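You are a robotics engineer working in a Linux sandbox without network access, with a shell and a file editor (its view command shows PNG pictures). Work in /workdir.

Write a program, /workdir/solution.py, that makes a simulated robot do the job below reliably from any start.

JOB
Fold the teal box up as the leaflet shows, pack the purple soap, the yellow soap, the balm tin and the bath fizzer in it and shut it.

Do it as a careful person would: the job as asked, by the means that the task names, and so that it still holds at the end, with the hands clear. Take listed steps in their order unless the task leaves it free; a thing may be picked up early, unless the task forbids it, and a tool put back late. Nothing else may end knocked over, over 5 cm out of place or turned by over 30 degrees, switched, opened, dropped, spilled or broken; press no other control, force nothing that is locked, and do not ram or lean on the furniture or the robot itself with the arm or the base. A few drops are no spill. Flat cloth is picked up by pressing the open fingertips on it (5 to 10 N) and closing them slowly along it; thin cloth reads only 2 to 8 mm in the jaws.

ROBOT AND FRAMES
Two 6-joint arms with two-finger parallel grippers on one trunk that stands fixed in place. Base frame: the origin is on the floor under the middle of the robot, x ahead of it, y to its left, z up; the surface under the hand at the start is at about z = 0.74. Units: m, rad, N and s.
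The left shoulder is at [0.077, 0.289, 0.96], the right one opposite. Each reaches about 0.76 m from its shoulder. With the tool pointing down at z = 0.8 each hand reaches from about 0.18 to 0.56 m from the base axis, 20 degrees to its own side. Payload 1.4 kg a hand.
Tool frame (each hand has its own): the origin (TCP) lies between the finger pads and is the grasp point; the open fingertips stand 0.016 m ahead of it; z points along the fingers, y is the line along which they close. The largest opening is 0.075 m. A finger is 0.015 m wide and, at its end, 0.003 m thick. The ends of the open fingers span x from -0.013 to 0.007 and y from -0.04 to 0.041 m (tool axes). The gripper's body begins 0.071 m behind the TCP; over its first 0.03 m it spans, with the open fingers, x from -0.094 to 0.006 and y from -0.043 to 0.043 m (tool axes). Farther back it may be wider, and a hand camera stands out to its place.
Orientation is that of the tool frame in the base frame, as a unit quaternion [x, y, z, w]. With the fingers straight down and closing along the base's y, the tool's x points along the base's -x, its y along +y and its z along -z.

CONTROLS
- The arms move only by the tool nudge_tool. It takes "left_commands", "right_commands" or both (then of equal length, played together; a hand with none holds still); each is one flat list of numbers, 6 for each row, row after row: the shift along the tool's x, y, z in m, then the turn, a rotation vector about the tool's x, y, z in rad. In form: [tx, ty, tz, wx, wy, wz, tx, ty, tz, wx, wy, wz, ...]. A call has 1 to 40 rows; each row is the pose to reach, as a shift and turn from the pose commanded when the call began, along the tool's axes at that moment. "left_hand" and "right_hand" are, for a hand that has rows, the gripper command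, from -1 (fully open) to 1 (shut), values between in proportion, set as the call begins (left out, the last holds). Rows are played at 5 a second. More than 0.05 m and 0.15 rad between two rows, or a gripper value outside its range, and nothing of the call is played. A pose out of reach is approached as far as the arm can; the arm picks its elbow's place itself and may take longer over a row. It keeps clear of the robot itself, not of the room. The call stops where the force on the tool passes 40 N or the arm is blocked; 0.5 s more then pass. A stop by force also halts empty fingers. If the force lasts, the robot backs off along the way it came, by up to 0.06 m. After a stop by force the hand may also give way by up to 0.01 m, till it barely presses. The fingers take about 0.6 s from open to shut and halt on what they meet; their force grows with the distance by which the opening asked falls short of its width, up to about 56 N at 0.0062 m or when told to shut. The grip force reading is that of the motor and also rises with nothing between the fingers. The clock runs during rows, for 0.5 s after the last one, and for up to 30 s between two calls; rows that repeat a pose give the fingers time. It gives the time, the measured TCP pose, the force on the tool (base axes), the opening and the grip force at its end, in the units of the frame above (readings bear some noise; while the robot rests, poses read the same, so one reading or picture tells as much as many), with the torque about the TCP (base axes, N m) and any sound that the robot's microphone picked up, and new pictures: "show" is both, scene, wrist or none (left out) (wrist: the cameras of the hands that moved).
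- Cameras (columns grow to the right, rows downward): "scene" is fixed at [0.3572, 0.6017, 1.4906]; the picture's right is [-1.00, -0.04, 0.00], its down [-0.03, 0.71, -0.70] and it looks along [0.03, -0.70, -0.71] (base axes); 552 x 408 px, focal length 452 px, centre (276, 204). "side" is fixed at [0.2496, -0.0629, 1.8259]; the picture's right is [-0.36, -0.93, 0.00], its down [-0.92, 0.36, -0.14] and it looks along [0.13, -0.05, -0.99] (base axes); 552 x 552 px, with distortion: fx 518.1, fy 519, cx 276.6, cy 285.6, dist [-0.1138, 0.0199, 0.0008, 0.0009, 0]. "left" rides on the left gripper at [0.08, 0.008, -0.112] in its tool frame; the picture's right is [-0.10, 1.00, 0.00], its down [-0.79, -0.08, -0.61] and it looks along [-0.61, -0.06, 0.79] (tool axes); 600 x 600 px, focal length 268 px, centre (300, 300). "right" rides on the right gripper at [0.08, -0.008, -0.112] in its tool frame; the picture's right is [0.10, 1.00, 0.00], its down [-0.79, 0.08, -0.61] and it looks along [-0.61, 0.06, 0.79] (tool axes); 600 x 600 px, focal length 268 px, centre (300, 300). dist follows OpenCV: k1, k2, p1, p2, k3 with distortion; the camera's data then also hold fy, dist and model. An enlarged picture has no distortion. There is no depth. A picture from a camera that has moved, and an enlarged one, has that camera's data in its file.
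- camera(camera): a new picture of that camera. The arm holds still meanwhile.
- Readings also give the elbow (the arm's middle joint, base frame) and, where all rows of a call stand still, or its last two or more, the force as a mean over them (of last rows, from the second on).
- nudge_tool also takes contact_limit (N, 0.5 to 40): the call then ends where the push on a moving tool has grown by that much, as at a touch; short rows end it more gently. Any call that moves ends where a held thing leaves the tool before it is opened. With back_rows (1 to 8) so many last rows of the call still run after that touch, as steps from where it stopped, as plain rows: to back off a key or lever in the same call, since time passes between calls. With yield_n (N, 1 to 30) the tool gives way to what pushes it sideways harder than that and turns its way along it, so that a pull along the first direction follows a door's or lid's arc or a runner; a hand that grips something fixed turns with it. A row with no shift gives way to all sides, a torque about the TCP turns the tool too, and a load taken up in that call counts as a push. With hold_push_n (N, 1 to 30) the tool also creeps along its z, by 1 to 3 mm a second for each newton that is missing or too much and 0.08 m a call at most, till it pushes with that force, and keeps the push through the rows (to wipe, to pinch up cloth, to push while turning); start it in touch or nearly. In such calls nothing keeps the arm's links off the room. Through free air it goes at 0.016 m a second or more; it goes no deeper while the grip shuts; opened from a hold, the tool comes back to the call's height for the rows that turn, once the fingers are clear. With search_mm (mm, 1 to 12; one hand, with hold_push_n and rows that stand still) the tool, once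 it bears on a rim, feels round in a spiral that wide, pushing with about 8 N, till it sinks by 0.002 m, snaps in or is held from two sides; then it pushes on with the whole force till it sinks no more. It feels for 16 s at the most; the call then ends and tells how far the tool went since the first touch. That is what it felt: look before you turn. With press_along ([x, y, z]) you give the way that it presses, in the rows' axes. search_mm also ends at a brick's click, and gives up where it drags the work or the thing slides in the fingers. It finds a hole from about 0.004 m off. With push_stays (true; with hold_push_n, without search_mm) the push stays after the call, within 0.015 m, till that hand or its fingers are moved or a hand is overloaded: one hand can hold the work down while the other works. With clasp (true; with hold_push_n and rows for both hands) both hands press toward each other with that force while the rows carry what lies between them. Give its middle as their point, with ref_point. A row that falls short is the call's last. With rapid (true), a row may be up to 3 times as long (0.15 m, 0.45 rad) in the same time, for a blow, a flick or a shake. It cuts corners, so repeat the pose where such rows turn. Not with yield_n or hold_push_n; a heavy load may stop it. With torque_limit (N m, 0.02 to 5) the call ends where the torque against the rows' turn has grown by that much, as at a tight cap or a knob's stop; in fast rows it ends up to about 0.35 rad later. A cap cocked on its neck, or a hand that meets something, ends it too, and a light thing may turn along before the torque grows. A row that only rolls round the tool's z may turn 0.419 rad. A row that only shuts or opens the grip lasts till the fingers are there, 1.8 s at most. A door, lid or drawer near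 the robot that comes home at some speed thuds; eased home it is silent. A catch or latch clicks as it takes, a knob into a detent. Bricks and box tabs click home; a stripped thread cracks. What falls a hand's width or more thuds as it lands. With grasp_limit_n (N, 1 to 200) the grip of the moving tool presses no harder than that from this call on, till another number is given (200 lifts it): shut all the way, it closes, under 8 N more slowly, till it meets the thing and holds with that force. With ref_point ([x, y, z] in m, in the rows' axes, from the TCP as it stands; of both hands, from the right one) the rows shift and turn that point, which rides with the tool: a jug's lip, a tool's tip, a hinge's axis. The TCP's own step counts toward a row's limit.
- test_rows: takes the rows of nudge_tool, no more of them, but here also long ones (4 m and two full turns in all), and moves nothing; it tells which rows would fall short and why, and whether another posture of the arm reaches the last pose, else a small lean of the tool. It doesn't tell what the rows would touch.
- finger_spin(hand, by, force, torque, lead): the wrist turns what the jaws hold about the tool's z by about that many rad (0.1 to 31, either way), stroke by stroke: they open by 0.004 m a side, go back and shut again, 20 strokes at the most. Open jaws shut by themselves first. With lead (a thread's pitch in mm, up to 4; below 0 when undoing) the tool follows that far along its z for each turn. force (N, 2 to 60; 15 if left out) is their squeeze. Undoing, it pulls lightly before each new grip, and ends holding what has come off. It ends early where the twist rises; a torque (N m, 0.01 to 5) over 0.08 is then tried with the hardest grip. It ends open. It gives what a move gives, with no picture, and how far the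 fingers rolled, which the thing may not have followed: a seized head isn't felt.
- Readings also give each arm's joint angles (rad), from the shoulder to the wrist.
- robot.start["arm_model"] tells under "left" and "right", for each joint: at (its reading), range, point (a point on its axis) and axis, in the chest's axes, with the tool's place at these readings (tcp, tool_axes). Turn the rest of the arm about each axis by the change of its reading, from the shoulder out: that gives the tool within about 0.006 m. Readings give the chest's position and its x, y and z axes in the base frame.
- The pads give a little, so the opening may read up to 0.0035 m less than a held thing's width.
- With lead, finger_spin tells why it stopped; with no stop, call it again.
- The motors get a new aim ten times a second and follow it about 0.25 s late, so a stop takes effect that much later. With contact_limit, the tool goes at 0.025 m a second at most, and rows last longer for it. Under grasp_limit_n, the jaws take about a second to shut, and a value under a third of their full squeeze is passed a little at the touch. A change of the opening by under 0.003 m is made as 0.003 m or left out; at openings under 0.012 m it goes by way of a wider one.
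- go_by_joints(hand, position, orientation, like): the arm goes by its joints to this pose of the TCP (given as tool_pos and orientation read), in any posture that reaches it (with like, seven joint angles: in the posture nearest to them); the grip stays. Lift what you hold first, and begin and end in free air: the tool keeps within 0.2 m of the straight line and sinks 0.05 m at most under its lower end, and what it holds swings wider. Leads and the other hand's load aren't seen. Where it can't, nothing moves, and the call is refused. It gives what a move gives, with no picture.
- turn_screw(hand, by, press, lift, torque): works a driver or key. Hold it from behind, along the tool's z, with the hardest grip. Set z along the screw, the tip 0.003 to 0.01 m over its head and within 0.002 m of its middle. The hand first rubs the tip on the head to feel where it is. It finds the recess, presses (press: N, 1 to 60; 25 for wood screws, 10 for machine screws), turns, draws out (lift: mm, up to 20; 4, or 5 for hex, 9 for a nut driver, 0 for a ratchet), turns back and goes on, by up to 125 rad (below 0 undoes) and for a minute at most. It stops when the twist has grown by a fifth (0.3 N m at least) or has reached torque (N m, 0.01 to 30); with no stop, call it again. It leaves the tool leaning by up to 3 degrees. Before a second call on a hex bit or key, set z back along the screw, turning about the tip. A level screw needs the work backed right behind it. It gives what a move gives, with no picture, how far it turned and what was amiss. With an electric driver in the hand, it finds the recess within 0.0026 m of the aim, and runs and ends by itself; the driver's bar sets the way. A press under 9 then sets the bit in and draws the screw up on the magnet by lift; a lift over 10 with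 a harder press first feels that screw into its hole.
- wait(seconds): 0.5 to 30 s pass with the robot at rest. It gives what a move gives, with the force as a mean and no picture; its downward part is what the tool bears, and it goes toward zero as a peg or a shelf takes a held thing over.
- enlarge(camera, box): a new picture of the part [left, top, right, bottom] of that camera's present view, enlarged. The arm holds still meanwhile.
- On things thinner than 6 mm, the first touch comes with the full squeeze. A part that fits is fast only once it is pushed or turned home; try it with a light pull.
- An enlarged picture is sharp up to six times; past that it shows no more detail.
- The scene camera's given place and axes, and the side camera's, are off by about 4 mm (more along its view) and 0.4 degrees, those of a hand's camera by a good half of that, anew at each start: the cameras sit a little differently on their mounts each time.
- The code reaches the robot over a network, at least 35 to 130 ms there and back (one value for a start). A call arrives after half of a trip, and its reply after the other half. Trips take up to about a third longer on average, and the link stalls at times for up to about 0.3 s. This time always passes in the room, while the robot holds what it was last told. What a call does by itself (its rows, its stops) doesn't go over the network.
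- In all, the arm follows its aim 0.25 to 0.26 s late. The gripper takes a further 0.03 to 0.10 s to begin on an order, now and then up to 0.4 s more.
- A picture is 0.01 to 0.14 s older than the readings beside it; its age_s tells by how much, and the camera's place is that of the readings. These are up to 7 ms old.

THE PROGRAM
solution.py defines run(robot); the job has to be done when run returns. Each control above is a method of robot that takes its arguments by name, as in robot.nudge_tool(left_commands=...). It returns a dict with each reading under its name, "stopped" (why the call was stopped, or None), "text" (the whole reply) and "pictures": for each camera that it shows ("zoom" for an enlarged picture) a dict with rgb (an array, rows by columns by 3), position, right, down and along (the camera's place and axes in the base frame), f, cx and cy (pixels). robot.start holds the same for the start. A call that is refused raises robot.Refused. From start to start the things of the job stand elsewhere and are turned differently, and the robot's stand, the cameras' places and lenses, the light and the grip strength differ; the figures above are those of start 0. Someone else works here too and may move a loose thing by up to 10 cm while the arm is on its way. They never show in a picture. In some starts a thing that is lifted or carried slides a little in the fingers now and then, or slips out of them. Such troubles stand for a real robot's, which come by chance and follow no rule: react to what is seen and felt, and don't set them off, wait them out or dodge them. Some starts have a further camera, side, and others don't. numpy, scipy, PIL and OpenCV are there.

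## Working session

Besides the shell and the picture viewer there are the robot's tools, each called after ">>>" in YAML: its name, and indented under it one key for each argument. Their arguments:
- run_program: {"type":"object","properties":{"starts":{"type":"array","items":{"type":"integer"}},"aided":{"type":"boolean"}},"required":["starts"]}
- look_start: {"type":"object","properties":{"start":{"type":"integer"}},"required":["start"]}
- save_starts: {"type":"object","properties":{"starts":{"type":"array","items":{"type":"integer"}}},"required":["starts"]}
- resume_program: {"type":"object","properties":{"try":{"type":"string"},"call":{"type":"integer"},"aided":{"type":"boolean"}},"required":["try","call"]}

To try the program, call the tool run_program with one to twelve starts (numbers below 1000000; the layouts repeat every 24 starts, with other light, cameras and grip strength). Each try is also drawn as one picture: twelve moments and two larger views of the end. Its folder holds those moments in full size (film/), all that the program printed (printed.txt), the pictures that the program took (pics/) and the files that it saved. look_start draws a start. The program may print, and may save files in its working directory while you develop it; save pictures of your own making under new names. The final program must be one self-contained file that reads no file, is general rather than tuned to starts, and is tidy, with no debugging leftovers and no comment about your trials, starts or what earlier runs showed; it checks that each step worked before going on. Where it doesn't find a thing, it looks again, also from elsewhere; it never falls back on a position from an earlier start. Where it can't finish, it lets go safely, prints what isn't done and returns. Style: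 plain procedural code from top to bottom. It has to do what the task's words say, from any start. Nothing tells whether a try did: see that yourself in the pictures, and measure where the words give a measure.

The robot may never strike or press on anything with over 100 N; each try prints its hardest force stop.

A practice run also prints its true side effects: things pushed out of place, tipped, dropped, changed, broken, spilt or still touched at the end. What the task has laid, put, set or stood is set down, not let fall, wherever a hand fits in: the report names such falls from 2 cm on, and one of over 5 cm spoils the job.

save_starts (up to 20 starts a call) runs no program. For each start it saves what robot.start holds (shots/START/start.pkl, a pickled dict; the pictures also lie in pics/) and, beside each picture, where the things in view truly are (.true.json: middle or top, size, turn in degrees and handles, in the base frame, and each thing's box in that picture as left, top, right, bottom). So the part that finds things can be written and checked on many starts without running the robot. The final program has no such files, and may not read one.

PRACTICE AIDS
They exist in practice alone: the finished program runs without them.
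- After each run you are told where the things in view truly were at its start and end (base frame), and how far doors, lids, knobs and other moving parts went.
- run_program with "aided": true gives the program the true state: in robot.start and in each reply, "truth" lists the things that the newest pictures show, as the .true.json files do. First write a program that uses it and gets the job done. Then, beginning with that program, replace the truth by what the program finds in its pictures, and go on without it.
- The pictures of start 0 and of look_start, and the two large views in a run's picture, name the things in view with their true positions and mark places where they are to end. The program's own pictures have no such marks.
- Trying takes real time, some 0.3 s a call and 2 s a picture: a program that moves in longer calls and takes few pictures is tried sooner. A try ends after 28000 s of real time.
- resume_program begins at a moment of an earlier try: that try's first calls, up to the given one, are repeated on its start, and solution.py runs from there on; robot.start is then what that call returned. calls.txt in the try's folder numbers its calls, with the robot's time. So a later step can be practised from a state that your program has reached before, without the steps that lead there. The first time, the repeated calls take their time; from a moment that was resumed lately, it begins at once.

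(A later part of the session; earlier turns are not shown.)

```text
truly, parts that move: teal box left back ear turns from 90 (shut) to 0 (open) degrees: 0 at the start, 0 to 0 on the way, 0 at the end; teal box lid flap turns from 90 (shut) to 0 (open) degrees: 0 at the start, 0 to 0 on the way, 0 at the end; teal box lid turns from 90 (shut) to 0 (open) degrees: 0 at the start, 0 to 0 on the way, 0 at the end; teal box left lid wing turns from 90 (shut) to 0 (open) degrees: 0 at the start, 0 to 0 on the way, 0 at the end; teal box left side turns from 90 (shut) to 0 (open) degrees: 0 at the start, 0 to 0 on the way, 0 at the end; teal box right lid wing turns from 90 (shut) to 0 (open) degrees: 0 at the start, 0 to 0 on the way, 0 at the end; teal box back wall turns from 90 (shut) to 0 (open) degrees: -0 at the start, -0 to -0 on the way, -0 at the end; teal box right back ear turns from 90 (shut) to 0 (open) degrees: 0 at the start, 0 to 0 on the way, 0 at the end
Stopped because the flat box was not found. Not done: making room, folding the box up, packing the things, shutting the box.

start 15: the program ran to its end; ended at 736 s after 458 calls; force stops 0; side effects: none; picture: runs/125_start15/film.png
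truly, at the start (base frame, m): teal box middle [0.306, -0.084, 0.741], turned -82.0 degrees; purple soap middle [0.371, 0.194, 0.751], turned -121.0 degrees; teal box inside top [0.307, -0.084, 0.743], turned -82.0 degrees; yellow soap middle [0.324, -0.295, 0.751], turned 60.0 degrees; balm tin middle [0.416, 0.28, 0.75], turned 32.0 degrees; bath fizzer middle [0.266, -0.441, 0.752], turned 140.0 degrees; teal box left side middle [0.289, 0.028, 0.741], turned to 0.0 degrees (shut 90.0, open 0.0); teal box left front ear middle [0.19, 0.013, 0.741], turned to -0.0 degrees (shut 90.0, open 0.0); teal box left back ear middle [0.386, 0.042, 0.741], turned to 0.0 degrees (shut 90.0, open 0.0); teal box right side middle [0.322, -0.196, 0.741], turned to 0.0 degrees (shut 90.0, open 0.0); teal box right front ear middle [0.223, -0.211, 0.741], turned to -0.0 degrees (shut 90.0, open 0.0); teal box front wall middle [0.208, -0.099, 0.741], turned to -0.0 degrees (shut 90.0, open 0.0); teal box wall top middle [0.184, -0.102, 0.741], turned to -0.0 degrees (shut 90.0, open 0.0); teal box back wall middle [0.403, -0.07, 0.741], turned to -0.0 degrees (shut 90.0, open 0.0); teal box right back ear middle [0.419, -0.182, 0.741], turned to 0.0 degrees (shut 90.0, open 0.0); teal box inner wall middle [0.16, -0.106, 0.741], turned to 0.0 degrees (shut 90.0, open 0.0)
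truly, at the end (base frame, m): teal box middle [0.368, -0.061, 0.741], turned 2.0 degrees; purple soap middle [0.408, -0.027, 0.754], turned -179.0 degrees; teal box inside top [0.368, -0.06, 0.743], turned 2.0 degrees; yellow soap middle [0.327, -0.083, 0.754], turned 1.0 degrees; balm tin middle [0.33, -0.03, 0.753], turned 36.0 degrees; bath fizzer middle [0.405, -0.082, 0.755], turned 175.0 degrees; teal box wall top middle [0.37, -0.135, 0.784], turned to 90.7 degrees (shut 90.0, open 0.0); teal box left front ear middle [0.306, -0.136, 0.763], turned to 89.5 degrees (shut 90.0, open 0.0); teal box front wall middle [0.37, -0.138, 0.763], turned to 89.3 degrees (shut 90.0, open 0.0); teal box inner wall middle [0.37, -0.131, 0.763], turned to 88.3 degrees (shut 90.0, open 0.0); teal box left side middle [0.277, -0.064, 0.763], turned to 89.2 degrees (shut 90.0, open 0.0); teal box left lid wing middle [0.261, 0.13, 0.746], turned to 16.7 degrees (shut 90.0, open 0.0); teal box lid middle [0.363, 0.13, 0.742], turned to 0.0 degrees (shut 90.0, open 0.0); teal box left back ear middle [0.299, 0.012, 0.763], turned to 85.0 degrees (shut 90.0, open 0.0); teal box lid flap middle [0.361, 0.218, 0.742], turned to 0.3 degrees (shut 90.0, open 0.0); teal box back wall middle [0.366, 0.037, 0.741], turned to 0.0 degrees (shut 90.0, open 0.0)
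truly, parts that move: teal box left side turns from 90 (shut) to 0 (open) degrees: 0 at the start, 0 to 136.7 on the way, 89.2 at the end; teal box left front ear turns from 90 (shut) to 0 (open) degrees: -0 at the start, -4.9 to 150.4 on the way, 89.5 at the end; teal box left back ear turns from 90 (shut) to 0 (open) degrees: 0 at the start, -4.9 to 147.9 on the way, 85 at the end; teal box right side turns from 90 (shut) to 0 (open) degrees: 0 at the start, 0 to 135.7 on the way, 89.2 at the end; teal box right front ear turns from 90 (shut) to 0 (open) degrees: -0 at the start, -2.8 to 153.2 on the way, 89.5 at the end; teal box front wall turns from 90 (shut) to 0 (open) degrees: -0 at the start, -0 to 92 on the way, 89.3 at the end; teal box wall top turns from 90 (shut) to 0 (open) degrees: -0 at the start, -0 to 98.6 on the way, 90.7 at the end; teal box back wall turns from 90 (shut) to 0 (open) degrees: -0 at the start, -1 to 0.4 on the way, 0 at the end
Stopped because a move was cut short. Not done: shutting the box.

start 16: the program ran to its end; ended at 751 s after 575 calls; force stops 1, the hardest at 40 N; side effects: none; picture: runs/125_start16/film.png
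truly, at the start (base frame, m): teal box middle [0.45, -0.14, 0.741], turned -100.0 degrees; purple soap middle [0.57, 0.192, 0.751], turned 80.0 degrees; teal box inside top [0.452, -0.14, 0.743], turned -100.0 degrees; yellow soap middle [0.459, -0.355, 0.751], turned -158.0 degrees; balm tin middle [0.474, 0.092, 0.75], turned -99.0 degrees; bath fizzer middle [0.45, -0.506, 0.752], turned 76.0 degrees; teal box right front ear middle [0.331, -0.233, 0.741], turned to -0.0 degrees (shut 90.0, open 0.0); teal box right side middle [0.43, -0.251, 0.741], turned to 0.0 degrees (shut 90.0, open 0.0); teal box wall top middle [0.329, -0.118, 0.741], turned to -0.0 degrees (shut 90.0, open 0.0); teal box inner wall middle [0.305, -0.114, 0.741], turned to 0.0 degrees (shut 90.0, open 0.0); teal box front wall middle [0.353, -0.122, 0.741], turned to -0.0 degrees (shut 90.0, open 0.0); teal box right back ear middle [0.526, -0.268, 0.741], turned to 0.0 degrees (shut 90.0, open 0.0); teal box left front ear middle [0.371, -0.011, 0.741], turned to -0.0 degrees (shut 90.0, open 0.0); teal box back wall middle [0.547, -0.157, 0.741], turned to -0.0 degrees (shut 90.0, open 0.0); teal box left side middle [0.47, -0.028, 0.741], turned to 0.0 degrees (shut 90.0, open 0.0); teal box right lid wing middle [0.623, -0.275, 0.741], turned to 0.0 degrees (shut 90.0, open 0.0)
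truly, at the end (base frame, m): teal box middle [0.376, -0.061, 0.741], turned 0.0 degrees; purple soap middle [0.299, 0.436, 0.751], turned -1.0 degrees; teal box inside top [0.376, -0.06, 0.743], turned 0.0 degrees; yellow soap middle [0.281, -0.37, 0.751], turned 179.0 degrees; balm tin middle [0.395, 0.439, 0.75], turned -49.0 degrees; bath fizzer middle [0.375, -0.37, 0.752], turned 142.0 degrees; teal box wall top middle [0.376, -0.135, 0.784], turned to 91.4 degrees (shut 90.0, open 0.0); teal box left front ear middle [0.312, -0.135, 0.763], turned to 89.5 degrees (shut 90.0, open 0.0); teal box front wall middle [0.376, -0.138, 0.763], turned to 89.3 degrees (shut 90.0, open 0.0); teal box inner wall middle [0.376, -0.131, 0.763], turned to 87.6 degrees (shut 90.0, open 0.0); teal box left side middle [0.284, -0.062, 0.763], turned to 89.3 degrees (shut 90.0, open 0.0); teal box left lid wing middle [0.271, 0.132, 0.742], turned to 0.2 degrees (shut 90.0, open 0.0); teal box lid middle [0.374, 0.13, 0.742], turned to -0.0 degrees (shut 90.0, open 0.0); teal box left back ear middle [0.308, 0.014, 0.763], turned to 84.0 degrees (shut 90.0, open 0.0); teal box lid flap middle [0.374, 0.219, 0.741], turned to 0.0 degrees (shut 90.0, open 0.0); teal box right front ear middle [0.441, -0.134, 0.763], turned to 89.5 degrees (shut 90.0, open 0.0)
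truly, parts that move: teal box right front ear turns from 90 (shut) to 0 (open) degrees: -0 at the start, -2.9 to 153.2 on the way, 89.5 at the end; teal box right side turns from 90 (shut) to 0 (open) degrees: 0 at the start, 0 to 135.8 on the way, 89.3 at the end; teal box wall top turns from 90 (shut) to 0 (open) degrees: -0 at the start, -0 to 98.6 on the way, 91.4 at the end; teal box inner wall turns from 90 (shut) to 0 (open) degrees: 0 at the start, 0 to 108.4 on the way, 87.6 at the end; teal box front wall turns from 90 (shut) to 0 (open) degrees: -0 at the start, -0 to 92 on the way, 89.3 at the end; teal box right back ear turns from 90 (shut) to 0 (open) degrees: 0 at the start, -2.9 to 152.5 on the way, 87.9 at the end; teal box left front ear turns from 90 (shut) to 0 (open) degrees: -0 at the start, -2.8 to 146.3 on the way, 89.5 at the end; teal box back wall turns from 90 (shut) to 0 (open) degrees: -0 at the start, -1.2 to 0.5 on the way, 0 at the end
Stopped because the yellow soap was not found. Not done: packing the things, shutting the box.

start 17: the program ran to its end; ended at 201 s after 130 calls; force stops 0; side effects: none; picture: runs/125_start17/film.png
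truly, at the start (base frame, m): teal box middle [0.331, -0.127, 0.741], turned -67.0 degrees; purple soap middle [0.245, 0.113, 0.751], turned -143.0 degrees; teal box inside top [0.333, -0.127, 0.743], turned -67.0 degrees; yellow soap middle [0.316, -0.412, 0.751], turned -83.0 degrees; balm tin middle [0.395, 0.201, 0.75], turned -34.0 degrees; bath fizzer middle [0.465, -0.37, 0.752], turned -128.0 degrees; teal box left side middle [0.287, -0.023, 0.741], turned to 0.0 degrees (shut 90.0, open 0.0); teal box right front ear middle [0.283, -0.27, 0.741], turned to -0.0 degrees (shut 90.0, open 0.0); teal box left back ear middle [0.377, 0.015, 0.741], turned to 0.0 degrees (shut 90.0, open 0.0); teal box right side middle [0.375, -0.231, 0.741], turned to 0.0 degrees (shut 90.0, open 0.0); teal box left front ear middle [0.195, -0.062, 0.741], turned to -0.0 degrees (shut 90.0, open 0.0); teal box right back ear middle [0.465, -0.193, 0.741], turned to 0.0 degrees (shut 90.0, open 0.0); teal box back wall middle [0.422, -0.089, 0.741], turned to -0.0 degrees (shut 90.0, open 0.0); teal box left lid wing middle [0.47, 0.043, 0.741], turned to 0.0 degrees (shut 90.0, open 0.0); teal box front wall middle [0.241, -0.166, 0.741], turned to -0.0 degrees (shut 90.0, open 0.0); teal box wall top middle [0.218, -0.175, 0.741], turned to -0.0 degrees (shut 90.0, open 0.0)
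truly, at the end (base frame, m): teal box middle [0.331, -0.127, 0.741], turned -67.0 degrees; purple soap middle [0.245, 0.113, 0.751], turned -143.0 degrees; teal box inside top [0.333, -0.127, 0.743], turned -67.0 degrees; yellow soap middle [0.316, -0.412, 0.751], turned -83.0 degrees; balm tin middle [0.297, 0.444, 0.75], turned 15.0 degrees; bath fizzer middle [0.384, -0.465, 0.752], turned -75.0 degrees; teal box front wall middle [0.241, -0.166, 0.741], turned to -0.0 degrees (shut 90.0, open 0.0); teal box wall top middle [0.218, -0.175, 0.741], turned to -0.0 degrees (shut 90.0, open 0.0); teal box left side middle [0.287, -0.023, 0.741], turned to 0.0 degrees (shut 90.0, open 0.0); teal box inner wall middle [0.195, -0.185, 0.741], turned to -0.0 degrees (shut 90.0, open 0.0); teal box right side middle [0.375, -0.231, 0.741], turned to 0.0 degrees (shut 90.0, open 0.0); teal box back wall middle [0.422, -0.089, 0.741], turned to -0.0 degrees (shut 90.0, open 0.0); teal box left front ear middle [0.195, -0.062, 0.741], turned to -0.0 degrees (shut 90.0, open 0.0); teal box right front ear middle [0.283, -0.27, 0.741], turned to -0.0 degrees (shut 90.0, open 0.0); teal box left back ear middle [0.377, 0.015, 0.741], turned to 0.0 degrees (shut 90.0, open 0.0); teal box right back ear middle [0.465, -0.193, 0.741], turned to 0.0 degrees (shut 90.0, open 0.0)
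truly, parts that move: teal box left side turns from 90 (shut) to 0 (open) degrees: 0 at the start, 0 to 0 on the way, 0 at the end; teal box right front ear turns from 90 (shut) to 0 (open) degrees: -0 at the start, -0 to -0 on the way, -0 at the end; teal box left back ear turns from 90 (shut) to 0 (open) degrees: 0 at the start, 0 to 0 on the way, 0 at the end; teal box right side turns from 90 (shut) to 0 (open) degrees: 0 at the start, 0 to 0 on the way, 0 at the end; teal box left front ear turns from 90 (shut) to 0 (open) degrees: -0 at the start, -0 to -0 on the way, -0 at the end; teal box right back ear turns from 90 (shut) to 0 (open) degrees: 0 at the start, 0 to 0 on the way, 0 at the end; teal box back wall turns from 90 (shut) to 0 (open) degrees: -0 at the start, -0 to -0 on the way, -0 at the end; teal box left lid wing turns from 90 (shut) to 0 (open) degrees: 0 at the start, 0 to 0 on the way, 0 at the end
Stopped because a move was cut short. Not done: making room, folding the box up, packing the things, shutting the box.

start 18: the program ran to its end; ended at 892 s after 524 calls; force stops 0; side effects: none; picture: runs/125_start18/film.png
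truly, at the start (base frame, m): teal box middle [0.351, 0.087, 0.741], turned -81.0 degrees; purple soap middle [0.411, 0.443, 0.751], turned -5.0 degrees; teal box inside top [0.352, 0.087, 0.743], turned -81.0 degrees; yellow soap middle [0.31, -0.097, 0.751], turned -9.0 degrees; balm tin middle [0.385, 0.37, 0.75], turned 179.0 degrees; bath fizzer middle [0.446, -0.19, 0.752], turned 85.0 degrees; teal box right front ear middle [0.27, -0.041, 0.741], turned to -0.0 degrees (shut 90.0, open 0.0); teal box right side middle [0.369, -0.025, 0.741], turned to 0.0 degrees (shut 90.0, open 0.0); teal box front wall middle [0.254, 0.071, 0.741], turned to -0.0 degrees (shut 90.0, open 0.0); teal box wall top middle [0.229, 0.067, 0.741], turned to -0.0 degrees (shut 90.0, open 0.0); teal box inner wall middle [0.205, 0.063, 0.741], turned to 0.0 degrees (shut 90.0, open 0.0); teal box right back ear middle [0.465, -0.008, 0.741], turned to 0.0 degrees (shut 90.0, open 0.0); teal box left side middle [0.332, 0.198, 0.741], turned to 0.0 degrees (shut 90.0, open 0.0); teal box left front ear middle [0.233, 0.182, 0.741], turned to -0.0 degrees (shut 90.0, open 0.0); teal box left back ear middle [0.428, 0.214, 0.741], turned to 0.0 degrees (shut 90.0, open 0.0); teal box back wall middle [0.448, 0.103, 0.741], turned to -0.0 degrees (shut 90.0, open 0.0)
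truly, at the end (base frame, m): teal box middle [0.373, -0.077, 0.741], turned -1.0 degrees; purple soap middle [0.41, -0.041, 0.754], turned 0.0 degrees; teal box inside top [0.373, -0.075, 0.743], turned -1.0 degrees; yellow soap middle [0.408, -0.094, 0.754], turned -1.0 degrees; balm tin middle [0.335, -0.041, 0.753], turned 154.0 degrees; bath fizzer middle [0.332, -0.095, 0.755], turned 9.0 degrees; teal box wall top middle [0.372, -0.15, 0.785], turned to 88.8 degrees (shut 90.0, open 0.0); teal box left front ear middle [0.307, -0.149, 0.763], turned to 89.5 degrees (shut 90.0, open 0.0); teal box lid middle [0.373, -0.071, 0.783], turned to 92.3 degrees (shut 90.0, open 0.0); teal box left lid wing middle [0.289, -0.072, 0.767], turned to 98.7 degrees (shut 90.0, open 0.0); teal box lid flap middle [0.372, -0.142, 0.765], turned to 87.5 degrees (shut 90.0, open 0.0); teal box left side middle [0.281, -0.075, 0.763], turned to 89.1 degrees (shut 90.0, open 0.0); teal box inner wall middle [0.372, -0.146, 0.764], turned to 90.3 degrees (shut 90.0, open 0.0); teal box front wall middle [0.372, -0.154, 0.763], turned to 89.3 degrees (shut 90.0, open 0.0); teal box right front ear middle [0.437, -0.151, 0.763], turned to 89.5 degrees (shut 90.0, open 0.0); teal box left back ear middle [0.307, -0.002, 0.763], turned to 89.4 degrees (shut 90.0, open 0.0)
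truly, parts that move: teal box right front ear turns from 90 (shut) to 0 (open) degrees: -0 at the start, -3.4 to 154.7 on the way, 89.5 at the end; teal box right side turns from 90 (shut) to 0 (open) degrees: 0 at the start, 0 to 136 on the way, 89.1 at the end; teal box front wall turns from 90 (shut) to 0 (open) degrees: -0 at the start, -0 to 89.9 on the way, 89.3 at the end; teal box wall top turns from 90 (shut) to 0 (open) degrees: -0 at the start, -0 to 97.8 on the way, 88.8 at the end; teal box inner wall turns from 90 (shut) to 0 (open) degrees: 0 at the start, 0 to 109.1 on the way, 90.3 at the end; teal box right back ear turns from 90 (shut) to 0 (open) degrees: 0 at the start, -3.4 to 152.8 on the way, 89.4 at the end; teal box left side turns from 90 (shut) to 0 (open) degrees: 0 at the start, 0 to 136.6 on the way, 89.1 at the end; teal box left front ear turns from 90 (shut) to 0 (open) degrees: -0 at the start, -4.7 to 152 on the way, 89.5 at the end
The box is folded, packed and shut.

start 19: the program ran to its end; ended at 949 s after 566 calls; force stops 0; side effects: none; picture: runs/125_start19/film.png
truly, at the start (base frame, m): teal box middle [0.441, 0.034, 0.741], turned -71.0 degrees; purple soap middle [0.308, 0.28, 0.751], turned -89.0 degrees; teal box inside top [0.442, 0.035, 0.743], turned -71.0 degrees; yellow soap middle [0.349, -0.216, 0.751], turned 142.0 degrees; balm tin middle [0.487, 0.28, 0.75], turned 23.0 degrees; bath fizzer middle [0.456, -0.193, 0.752], turned 118.0 degrees; teal box left side middle [0.404, 0.141, 0.741], turned to 0.0 degrees (shut 90.0, open 0.0); teal box left front ear middle [0.309, 0.109, 0.741], turned to -0.0 degrees (shut 90.0, open 0.0); teal box left back ear middle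 [0.497, 0.173, 0.741], turned to 0.0 degrees (shut 90.0, open 0.0); teal box front wall middle [0.348, 0.002, 0.741], turned to -0.0 degrees (shut 90.0, open 0.0); teal box wall top middle [0.324, -0.006, 0.741], turned to -0.0 degrees (shut 90.0, open 0.0); teal box inner wall middle [0.301, -0.014, 0.741], turned to 0.0 degrees (shut 90.0, open 0.0); teal box back wall middle [0.534, 0.066, 0.741], turned to -0.0 degrees (shut 90.0, open 0.0); teal box left lid wing middle [0.591, 0.195, 0.741], turned to 0.0 degrees (shut 90.0, open 0.0); teal box lid middle [0.622, 0.096, 0.741], turned to 0.0 degrees (shut 90.0, open 0.0); teal box right side middle [0.478, -0.073, 0.741], turned to 0.0 degrees (shut 90.0, open 0.0)
truly, at the end (base frame, m): teal box middle [0.374, -0.067, 0.741], turned 1.0 degrees; purple soap middle [0.336, -0.039, 0.754], turned 1.0 degrees; teal box inside top [0.374, -0.065, 0.743], turned 1.0 degrees; yellow soap middle [0.411, -0.09, 0.754], turned -179.0 degrees; balm tin middle [0.414, -0.037, 0.753], turned 27.0 degrees; bath fizzer middle [0.333, -0.093, 0.755], turned -11.0 degrees; teal box wall top middle [0.375, -0.141, 0.785], turned to 90.5 degrees (shut 90.0, open 0.0); teal box left front ear middle [0.31, -0.141, 0.763], turned to 89.5 degrees (shut 90.0, open 0.0); teal box left lid wing middle [0.29, -0.065, 0.767], turned to 101.0 degrees (shut 90.0, open 0.0); teal box lid middle [0.374, -0.061, 0.783], turned to 92.0 degrees (shut 90.0, open 0.0); teal box left side middle [0.282, -0.068, 0.763], turned to 89.2 degrees (shut 90.0, open 0.0); teal box lid flap middle [0.375, -0.133, 0.765], turned to 88.0 degrees (shut 90.0, open 0.0); teal box inner wall middle [0.375, -0.137, 0.763], turned to 88.6 degrees (shut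 90.0, open 0.0); teal box front wall middle [0.375, -0.144, 0.763], turned to 89.3 degrees (shut 90.0, open 0.0); teal box left back ear middle [0.306, 0.006, 0.763], turned to 89.5 degrees (shut 90.0, open 0.0); teal box right front ear middle [0.439, -0.14, 0.763], turned to 89.5 degrees (shut 90.0, open 0.0)
truly, parts that move: teal box left side turns from 90 (shut) to 0 (open) degrees: 0 at the start, 0 to 135.8 on the way, 89.2 at the end; teal box left front ear turns from 90 (shut) to 0 (open) degrees: -0 at the start, -2.9 to 149.4 on the way, 89.5 at the end; teal box left back ear turns from 90 (shut) to 0 (open) degrees: 0 at the start, -2.9 to 148.6 on the way, 89.5 at the end; teal box front wall turns from 90 (shut) to 0 (open) degrees: -0 at the start, -0 to 90.3 on the way, 89.3 at the end; teal box wall top turns from 90 (shut) to 0 (open) degrees: -0 at the start, -0 to 98.4 on the way, 90.5 at the end; teal box inner wall turns from 90 (shut) to 0 (open) degrees: 0 at the start, 0 to 109.4 on the way, 88.6 at the end; teal box back wall turns from 90 (shut) to 0 (open) degrees: -0 at the start, -1.2 to 90.7 on the way, 89 at the end; teal box left lid wing turns from 90 (shut) to 0 (open) degrees: 0 at the start, 0 to 172 on the way, 101 at the end
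The box is folded, packed and shut.

start 20: the program ran to its end; ended at 626 s after 375 calls; force stops 0; side effects: none; picture: runs/125_start20/film.png
truly, at the start (base frame, m): teal box middle [0.357, -0.078, 0.741], turned -95.0 degrees; purple soap middle [0.263, 0.134, 0.751], turned 87.0 degrees; teal box inside top [0.359, -0.078, 0.743], turned -95.0 degrees; yellow soap middle [0.457, -0.253, 0.751], turned -81.0 degrees; balm tin middle [0.486, 0.136, 0.75], turned -172.0 degrees; bath fizzer middle [0.549, -0.286, 0.752], turned -144.0 degrees; teal box left front ear middle [0.266, 0.044, 0.741], turned to -0.0 degrees (shut 90.0, open 0.0); teal box left side middle [0.366, 0.035, 0.741], turned to 0.0 degrees (shut 90.0, open 0.0); teal box right side middle [0.347, -0.19, 0.741], turned to 0.0 degrees (shut 90.0, open 0.0); teal box right front ear middle [0.247, -0.182, 0.741], turned to -0.0 degrees (shut 90.0, open 0.0); teal box left back ear middle [0.464, 0.027, 0.741], turned to 0.0 degrees (shut 90.0, open 0.0); teal box right back ear middle [0.445, -0.198, 0.741], turned to 0.0 degrees (shut 90.0, open 0.0); teal box front wall middle [0.259, -0.069, 0.741], turned to -0.0 degrees (shut 90.0, open 0.0); teal box wall top middle [0.234, -0.067, 0.741], turned to -0.0 degrees (shut 90.0, open 0.0); teal box inner wall middle [0.21, -0.065, 0.741], turned to 0.0 degrees (shut 90.0, open 0.0); teal box back wall middle [0.455, -0.086, 0.741], turned to -0.0 degrees (shut 90.0, open 0.0)
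truly, at the end (base frame, m): teal box middle [0.38, -0.062, 0.742], turned 0.0 degrees; purple soap middle [0.393, 0.433, 0.751], turned -180.0 degrees; teal box inside top [0.38, -0.06, 0.743], turned 0.0 degrees; yellow soap middle [0.384, -0.369, 0.751], turned 0.0 degrees; balm tin middle [0.298, 0.431, 0.75], turned -120.0 degrees; bath fizzer middle [0.28, -0.366, 0.752], turned -72.0 degrees; teal box left front ear middle [0.312, -0.138, 0.767], turned to 85.7 degrees (shut 90.0, open 0.0); teal box inner wall middle [0.381, -0.173, 0.774], turned to 78.6 degrees (shut 90.0, open 0.0); teal box left side middle [0.285, -0.063, 0.763], turned to 80.1 degrees (shut 90.0, open 0.0); teal box left lid wing middle [0.276, 0.131, 0.742], turned to 0.6 degrees (shut 90.0, open 0.0); teal box wall top middle [0.381, -0.183, 0.754], turned to 33.9 degrees (shut 90.0, open 0.0); teal box front wall middle [0.381, -0.16, 0.747], turned to 13.5 degrees (shut 90.0, open 0.0); teal box lid middle [0.379, 0.129, 0.742], turned to -0.0 degrees (shut 90.0, open 0.0); teal box left back ear middle [0.309, 0.012, 0.767], turned to 86.0 degrees (shut 90.0, open 0.0); teal box right front ear middle [0.449, -0.135, 0.767], turned to 90.5 degrees (shut 90.0, open 0.0); teal box lid flap middle [0.379, 0.218, 0.742], turned to 0.0 degrees (shut 90.0, open 0.0)
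truly, parts that move: teal box left front ear turns from 90 (shut) to 0 (open) degrees: -0 at the start, -4.4 to 148.5 on the way, 85.7 at the end; teal box left side turns from 90 (shut) to 0 (open) degrees: 0 at the start, 0 to 136.5 on the way, 80.1 at the end; teal box right side turns from 90 (shut) to 0 (open) degrees: 0 at the start, 0 to 135.3 on the way, 80.1 at the end; teal box right front ear turns from 90 (shut) to 0 (open) degrees: -0 at the start, -2 to 156.7 on the way, 90.5 at the end; teal box left back ear turns from 90 (shut) to 0 (open) degrees: 0 at the start, -4.3 to 149.5 on the way, 86 at the end; teal box right back ear turns from 90 (shut) to 0 (open) degrees: 0 at the start, -2 to 150.6 on the way, 86.5 at the end; teal box front wall turns from 90 (shut) to 0 (open) degrees: -0 at the start, -0 to 91.2 on the way, 13.5 at the end; teal box wall top turns from 90 (shut) to 0 (open) degrees: -0 at the start, -0 to 60.4 on the way, 33.9 at the end
Stopped because the inner wall is not between the fingers. Not done: folding the box up, packing the things, shutting the box.

start 21: the program ran to its end; ended at 181 s after 147 calls; force stops 0; side effects: none; picture: runs/125_start21/film.png
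truly, at the start (base frame, m): teal box middle [0.323, 0.097, 0.741], turned -52.0 degrees; purple soap middle [0.249, 0.316, 0.751], turned 91.0 degrees; teal box inside top [0.325, 0.098, 0.743], turned -52.0 degrees; yellow soap middle [0.478, -0.157, 0.751], turned -135.0 degrees; balm tin middle [0.454, 0.442, 0.75], turned -12.0 degrees; bath fizzer middle [0.372, -0.169, 0.752], turned -153.0 degrees; teal box front wall middle [0.246, 0.036, 0.741], turned to -0.0 degrees (shut 90.0, open 0.0); teal box wall top middle [0.226, 0.021, 0.741], turned to -0.0 degrees (shut 90.0, open 0.0); teal box inner wall middle [0.207, 0.006, 0.741], turned to 0.0 degrees (shut 90.0, open 0.0); teal box right front ear middle [0.314, -0.054, 0.741], turned to -0.0 degrees (shut 90.0, open 0.0); teal box right side middle [0.393, 0.008, 0.741], turned to 0.0 degrees (shut 90.0, open 0.0); teal box left back ear middle [0.33, 0.246, 0.741], turned to 0.0 degrees (shut 90.0, open 0.0); teal box left side middle [0.253, 0.186, 0.741], turned to 0.0 degrees (shut 90.0, open 0.0); teal box left front ear middle [0.175, 0.124, 0.741], turned to -0.0 degrees (shut 90.0, open 0.0); teal box left lid wing middle [0.412, 0.298, 0.741], turned to 0.0 degrees (shut 90.0, open 0.0); teal box back wall middle [0.4, 0.158, 0.741], turned to -0.0 degrees (shut 90.0, open 0.0)
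truly, at the end (base frame, m): teal box middle [0.323, 0.097, 0.741], turned -52.0 degrees; purple soap middle [0.404, 0.429, 0.751], turned -2.0 degrees; teal box inside top [0.325, 0.098, 0.743], turned -52.0 degrees; yellow soap middle [0.478, -0.157, 0.751], turned -135.0 degrees; balm tin middle [0.304, 0.433, 0.75], turned -3.0 degrees; bath fizzer middle [0.273, -0.379, 0.752], turned 165.0 degrees; teal box left side middle [0.253, 0.186, 0.741], turned to 0.0 degrees (shut 90.0, open 0.0); teal box right front ear middle [0.314, -0.054, 0.741], turned to -0.0 degrees (shut 90.0, open 0.0); teal box back wall middle [0.4, 0.158, 0.741], turned to -0.0 degrees (shut 90.0, open 0.0); teal box front wall middle [0.246, 0.036, 0.741], turned to -0.0 degrees (shut 90.0, open 0.0); teal box left back ear middle [0.33, 0.246, 0.741], turned to 0.0 degrees (shut 90.0, open 0.0); teal box left front ear middle [0.175, 0.124, 0.741], turned to -0.0 degrees (shut 90.0, open 0.0); teal box wall top middle [0.226, 0.021, 0.741], turned to -0.0 degrees (shut 90.0, open 0.0); teal box right side middle [0.393, 0.008, 0.741], turned to 0.0 degrees (shut 90.0, open 0.0); teal box inner wall middle [0.207, 0.006, 0.741], turned to 0.0 degrees (shut 90.0, open 0.0); teal box right back ear middle [0.47, 0.068, 0.741], turned to 0.0 degrees (shut 90.0, open 0.0)
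truly, parts that move: teal box front wall turns from 90 (shut) to 0 (open) degrees: -0 at the start, -0 to -0 on the way, -0 at the end; teal box wall top turns from 90 (shut) to 0 (open) degrees: -0 at the start, -0 to -0 on the way, -0 at the end; teal box inner wall turns from 90 (shut) to 0 (open) degrees: 0 at the start, 0 to 0 on the way, 0 at the end; teal box right front ear turns from 90 (shut) to 0 (open) degrees: -0 at the start, -0 to -0 on the way, -0 at the end; teal box right side turns from 90 (shut) to 0 (open) degrees: 0 at the start, 0 to 0 on the way, 0 at the end; teal box left back ear turns from 90 (shut) to 0 (open) degrees: 0 at the start, 0 to 0 on the way, 0 at the end; teal box left side turns from 90 (shut) to 0 (open) degrees: 0 at the start, 0 to 0 on the way, 0 at the end; teal box left front ear turns from 90 (shut) to 0 (open) degrees: -0 at the start, -0 to -0 on the way, -0 at the end
Stopped because the yellow soap has been moved. Not done: making room, folding the box up, packing the things, shutting the box.

start 22: the program ran to its end; ended at 115 s after 112 calls; force stops 0; side effects: none; picture: runs/125_start22/film.png
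truly, at the start (base frame, m): teal box middle [0.493, -0.039, 0.741], turned 95.0 degrees; purple soap middle [0.308, 0.168, 0.751], turned -86.0 degrees; teal box inside top [0.491, -0.04, 0.743], turned 95.0 degrees; yellow soap middle [0.3, -0.373, 0.751], turned 18.0 degrees; balm tin middle [0.232, 0.152, 0.75], turned -123.0 degrees; bath fizzer middle [0.563, -0.273, 0.752], turned 70.0 degrees; teal box right lid wing middle [0.291, 0.047, 0.741], turned to 0.0 degrees (shut 90.0, open 0.0); teal box right back ear middle [0.386, 0.065, 0.741], turned to 0.0 degrees (shut 90.0, open 0.0); teal box left back ear middle [0.406, -0.16, 0.741], turned to 0.0 degrees (shut 90.0, open 0.0); teal box left lid wing middle [0.309, -0.159, 0.741], turned to 0.0 degrees (shut 90.0, open 0.0); teal box lid middle [0.303, -0.056, 0.741], turned to 0.0 degrees (shut 90.0, open 0.0); teal box left side middle [0.503, -0.152, 0.741], turned to 0.0 degrees (shut 90.0, open 0.0); teal box back wall middle [0.395, -0.048, 0.741], turned to -0.0 degrees (shut 90.0, open 0.0); teal box right side middle [0.483, 0.073, 0.741], turned to 0.0 degrees (shut 90.0, open 0.0); teal box lid flap middle [0.214, -0.064, 0.741], turned to 0.0 degrees (shut 90.0, open 0.0); teal box left front ear middle [0.603, -0.143, 0.741], turned to -0.0 degrees (shut 90.0, open 0.0)
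truly, at the end (base frame, m): teal box middle [0.493, -0.039, 0.741], turned 95.0 degrees; purple soap middle [0.308, 0.168, 0.751], turned -86.0 degrees; teal box inside top [0.491, -0.04, 0.743], turned 95.0 degrees; yellow soap middle [0.3, -0.373, 0.751], turned 18.0 degrees; balm tin middle [0.232, 0.152, 0.75], turned -123.0 degrees; bath fizzer middle [0.563, -0.273, 0.752], turned 70.0 degrees; teal box left lid wing middle [0.309, -0.159, 0.741], turned to 0.0 degrees (shut 90.0, open 0.0); teal box lid middle [0.303, -0.056, 0.741], turned to 0.0 degrees (shut 90.0, open 0.0); teal box left back ear middle [0.406, -0.16, 0.741], turned to 0.0 degrees (shut 90.0, open 0.0); teal box right lid wing middle [0.291, 0.047, 0.741], turned to 0.0 degrees (shut 90.0, open 0.0); teal box right back ear middle [0.386, 0.065, 0.741], turned to 0.0 degrees (shut 90.0, open 0.0); teal box back wall middle [0.395, -0.048, 0.741], turned to -0.0 degrees (shut 90.0, open 0.0); teal box lid flap middle [0.214, -0.064, 0.741], turned to 0.0 degrees (shut 90.0, open 0.0); teal box right side middle [0.483, 0.073, 0.741], turned to 0.0 degrees (shut 90.0, open 0.0); teal box left side middle [0.503, -0.152, 0.741], turned to 0.0 degrees (shut 90.0, open 0.0); teal box right front ear middle [0.583, 0.082, 0.741], turned to -0.0 degrees (shut 90.0, open 0.0)
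truly, parts that move: teal box right lid wing turns from 90 (shut) to 0 (open) degrees: 0 at the start, 0 to 0 on the way, 0 at the end; teal box right back ear turns from 90 (shut) to 0 (open) degrees: 0 at the start, 0 to 0 on the way, 0 at the end; teal box left back ear turns from 90 (shut) to 0 (open) degrees: 0 at the start, 0 to 0 on the way, 0 at the end; teal box left lid wing turns from 90 (shut) to 0 (open) degrees: 0 at the start, 0 to 0 on the way, 0 at the end; teal box lid turns from 90 (shut) to 0 (open) degrees: 0 at the start, 0 to 0 on the way, 0 at the end; teal box left side turns from 90 (shut) to 0 (open) degrees: 0 at the start, 0 to 0 on the way, 0 at the end; teal box back wall turns from 90 (shut) to 0 (open) degrees: -0 at the start, -0 to -0 on the way, -0 at the end; teal box right side turns from 90 (shut) to 0 (open) degrees: 0 at the start, 0 to 0 on the way, 0 at the end
Stopped because the flat box was not found. Not done: making room, folding the box up, packing the things, shutting the box.

start 23: the program ran to its end; ended at 864 s after 525 calls; force stops 0; side effects: none; picture: runs/125_start23/film.png
truly, at the start (base frame, m): teal box middle [0.401, 0.146, 0.741], turned -91.0 degrees; purple soap middle [0.282, 0.376, 0.751], turned 52.0 degrees; teal box inside top [0.402, 0.146, 0.743], turned -91.0 degrees; yellow soap middle [0.435, -0.123, 0.751], turned 0.0 degrees; balm tin middle [0.382, 0.371, 0.75], turned -11.0 degrees; bath fizzer middle [0.299, -0.161, 0.752], turned -36.0 degrees; teal box left front ear middle [0.302, 0.261, 0.741], turned to -0.0 degrees (shut 90.0, open 0.0); teal box right front ear middle [0.299, 0.035, 0.741], turned to -0.0 degrees (shut 90.0, open 0.0);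 teal box left side middle [0.402, 0.26, 0.741], turned to 0.0 degrees (shut 90.0, open 0.0); teal box front wall middle [0.302, 0.148, 0.741], turned to -0.0 degrees (shut 90.0, open 0.0); teal box wall top middle [0.278, 0.148, 0.741], turned to -0.0 degrees (shut 90.0, open 0.0); teal box inner wall middle [0.253, 0.148, 0.741], turned to 0.0 degrees (shut 90.0, open 0.0); teal box right side middle [0.399, 0.033, 0.741], turned to 0.0 degrees (shut 90.0, open 0.0); teal box left back ear middle [0.5, 0.258, 0.741], turned to 0.0 degrees (shut 90.0, open 0.0); teal box back wall middle [0.499, 0.145, 0.741], turned to -0.0 degrees (shut 90.0, open 0.0); teal box right back ear middle [0.497, 0.032, 0.741], turned to 0.0 degrees (shut 90.0, open 0.0)
truly, at the end (base frame, m): teal box middle [0.39, -0.069, 0.741], turned 3.0 degrees; purple soap middle [0.35, -0.034, 0.754], turned 2.0 degrees; teal box inside top [0.39, -0.067, 0.743], turned 3.0 degrees; yellow soap middle [0.423, -0.083, 0.754], turned 2.0 degrees; balm tin middle [0.425, -0.028, 0.753], turned -22.0 degrees; bath fizzer middle [0.349, -0.09, 0.755], turned -67.0 degrees; teal box wall top middle [0.393, -0.142, 0.785], turned to 80.1 degrees (shut 90.0, open 0.0); teal box left front ear middle [0.328, -0.145, 0.763], turned to 89.5 degrees (shut 90.0, open 0.0); teal box left lid wing middle [0.305, -0.07, 0.768], turned to 99.0 degrees (shut 90.0, open 0.0); teal box lid middle [0.39, -0.064, 0.784], turned to 90.5 degrees (shut 90.0, open 0.0); teal box left side middle [0.298, -0.073, 0.763], turned to 89.0 degrees (shut 90.0, open 0.0); teal box lid flap middle [0.393, -0.135, 0.766], turned to 89.8 degrees (shut 90.0, open 0.0); teal box inner wall middle [0.393, -0.138, 0.765], turned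 to 98.9 degrees (shut 90.0, open 0.0); teal box front wall middle [0.393, -0.145, 0.763], turned to 89.4 degrees (shut 90.0, open 0.0); teal box left back ear middle [0.319, 0.002, 0.763], turned to 89.6 degrees (shut 90.0, open 0.0); teal box right front ear middle [0.458, -0.139, 0.763], turned to 89.5 degrees (shut 90.0, open 0.0)
truly, parts that move: teal box left front ear turns from 90 (shut) to 0 (open) degrees: -0 at the start, -3.1 to 151.9 on the way, 89.5 at the end; teal box right front ear turns from 90 (shut) to 0 (open) degrees: -0 at the start, -1 to 147.9 on the way, 89.5 at the end; teal box left side turns from 90 (shut) to 0 (open) degrees: 0 at the start, 0 to 135.9 on the way, 89 at the end; teal box front wall turns from 90 (shut) to 0 (open) degrees: -0 at the start, -0 to 91.7 on the way, 89.4 at the end; teal box wall top turns from 90 (shut) to 0 (open) degrees: -0 at the start, -0 to 98.1 on the way, 80.1 at the end; teal box inner wall turns from 90 (shut) to 0 (open) degrees: 0 at the start, 0 to 109.8 on the way, 98.9 at the end; teal box right side turns from 90 (shut) to 0 (open) degrees: 0 at the start, 0 to 134.7 on the way, 89 at the end; teal box left back ear turns from 90 (shut) to 0 (open) degrees: 0 at the start, -3.1 to 148 on the way, 89.6 at the end
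The box is folded, packed and shut.
```

```bash
cd /workdir && ls shots dev src && cat dev/m.sh dev/b.sh dev/full.sh dev/l.sh && cat dev/dry.py | head -80; du -sh runs; df -h . | tail -1
```

```text
dev:
b.sh
cal.pkl
d_fold_iron.bak
dry.py
e1.py
e10.py
e2.py
e3.py
e4.py
e5.py
e6.py
e7.py
e8.py
e9.py
final.py
final_v1.py
flakes.py
full.sh
geo.py
harness.py
l.sh
lib0.py
lk.py
m.sh
main.py
s.sh
sheet.py
t1.py
t10.py
t2.py
t3.py
t4.py
t5.py
t6.py
t7.py
t8.py
t9.py
vis0.py

shots:
0
1
10
11
2
3
4
5
6
7
8
9

src:
a_arm.py
b_see.py
bb_things.py
c_box.py
d_fold.py
e_carry.py
f_lid.py
g_run.py
#!/bin/bash
# m.sh  (main on stdin)
cat > /workdir/dev/main.py; cat /workdir/src/*.py /workdir/dev/harness.py /workdir/dev/main.py > /workdir/solution.py; python3 -m py_compile /workdir/solution.py && python3 -m pyflakes /workdir/solution.py 2>/dev/null | grep undefined
#!/bin/bash
cat /workdir/src/*.py /workdir/dev/harness.py /workdir/dev/main.py > /workdir/solution.py; python3 -m py_compile /workdir/solution.py && python3 -m pyflakes /workdir/solution.py 2>/dev/null | grep undefined; true
#!/bin/bash
/workdir/dev/m.sh <<'EOT'
def main(robot):
    START(robot)
    _run_stages()
def _run_stages():
    clear_table(); fold_tray(); pack_things(); shut_lid(); ALL('end'); LOG('DONE')
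EOT
true
#!/bin/bash
n=$(ls -d /workdir/runs/* | tail -1 | xargs basename | cut -d_ -f1)
for d in /workdir/runs/${n}_*; do echo "## $d"; cat $d/log.txt; done
exec(open('/workdir/dev/geo.py').read())
import traceback
LEAF=[(0.811,-0.341,-101),(0.63,-0.386,-89),(0.701,-0.343,-94),(0.817,-0.336,-101),(0.594,-0.39,-78),(0.684,-0.419,-73),(0.673,-0.298,-90),(0.755,-0.284,-90),(0.715,-0.411,-85)]
def leaf_clear(b,leafs=LEAF):
    out=[]
    for x,y,a in leafs:
        u=np.array([*cos_sin(a),0]); v=np.array([-u[1],u[0],0]); o=np.array([x,y,0.74])-0.0965*v; w=(0.135*v+[0,0,0.265])/0.297
        d=b[:,:3]-o; p=o+np.clip(d@u,-0.21,0.21)[:,None]*u+np.clip(d@w,0,0.297)[:,None]*w
        out.append((np.linalg.norm(b[:,:3]-p,axis=1)-b[:,3]).min())
    return np.array(out)
REC=[]
def TRUE(*a): pass
def ALL(*a): pass
def TELL(*a): pass
def TELL_LID(*a): pass
def CHECK(*a): pass
class R: pass
def setup(place):
    nominal(place); S.aim={h:ik(h,home(h)) for h in HANDS}; S.way={h:np.zeros(6) for h in HANDS}; S.adrift=set(); S.things={}; S.clicks=0
    S.reply={h+'_grip_width':0.075 for h in HANDS}; S.reply.update({h+'_finger_force':15 for h in HANDS}); S.reply.update({h+'_ft_force':0 for h in HANDS}); REC.clear()
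def reading(h): return fk(h,S.aim[h])
def pressing(h,M,force,point=TIP): return M
def play_rows(rows,gap,options):
    for h,g in gap.items(): S.reply[h+'_grip_width']=max(g,0.003) if g!=0.035 else 0.065
    st=[f for f in traceback.extract_stack() if f.name not in('move','play_rows','push_along','settle','rise')][-1]
    for row in zip(*rows.values()):
        for h,q in zip(rows,row): S.aim[h]=q
        REC.append((f'{st.name}:{st.lineno}',dict(S.aim),{h:jaws(h) for h in HANDS}))
def take_views(*a): return []
def locate(*a): return True
def pause(s): pass
def report(tag):
    m={}
    for w,q,g in REC:
        M={h:fk(h,q[h]) for h in HANDS}
        vals={'reach':min(np.degrees(min((q[h]-JOINT_LOW).min(),(JOINT_HIGH-q[h]).min())) for h in HANDS),
              'arms':1000*clearance(M['left'],M['right'],round(g['left'],2),round(g['right'],2)),
              'body':1000*min(body_clear(h,M[h],round(g[h],2)) for h in HANDS),
              'leaf':1000*min(leaf_clear(balls(h,M[h],round(g[h],2))).min() for h in HANDS)}
        for k,v in vals.items():
            if k not in m or v<m[k][0]: m[k]=(round(float(v)),w)
    print(f'{tag:28s}',' '.join(f'{k} {v[0]:4d} {v[1]:20s}' for k,v in m.items())); REC.clear()
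def attempt(f,*a):
    try: f(*a)
    except Failed as e: pass
    report(f.__name__+' '+' '.join(x for x in a if isinstance(x,str)))
FRONT=LID=()
4.2G	runs
/dev/vda        252G  5.6G   76G   7% /
```

```bash
cd /workdir && for s in 12 13 21; do echo == $s; ls runs/125_start$s/pics/*.png | wc -l; ls runs/125_start$s/pics/*.png | tail -8 | xargs -n1 basename | tr '\n' ' '; echo; done; tail -12 runs/125_start12/calls.txt | cut -c1-200; grep -n -i "reach\|stopp" runs/125_start1[5-7]/calls.txt | cut -c1-420 | head -20
```

```text
== 12
49
112_right.png 119_right.png 121_right.png 125_left.png 126_right.png 133_right.png 137_left.png 138_right.png 
== 13
53
142_left.png 143_right.png 150_left.png 153_left.png 154_right.png 161_left.png 165_left.png 166_right.png 
== 21
55
143_right.png 150_right.png 152_right.png 156_left.png 157_right.png 164_right.png 167_left.png 168_right.png 
110 118.8 s nudge_tool
111 120.6 s nudge_tool
112 123.2 s nudge_tool
113 123.4 s camera
114 124.2 s nudge_tool
115 126.2 s nudge_tool
116 126.3 s camera
117 126.5 s camera
118 127.3 s nudge_tool
119 128.5 s nudge_tool
120 129.4 s nudge_tool
121 131.3 s nudge_tool
```

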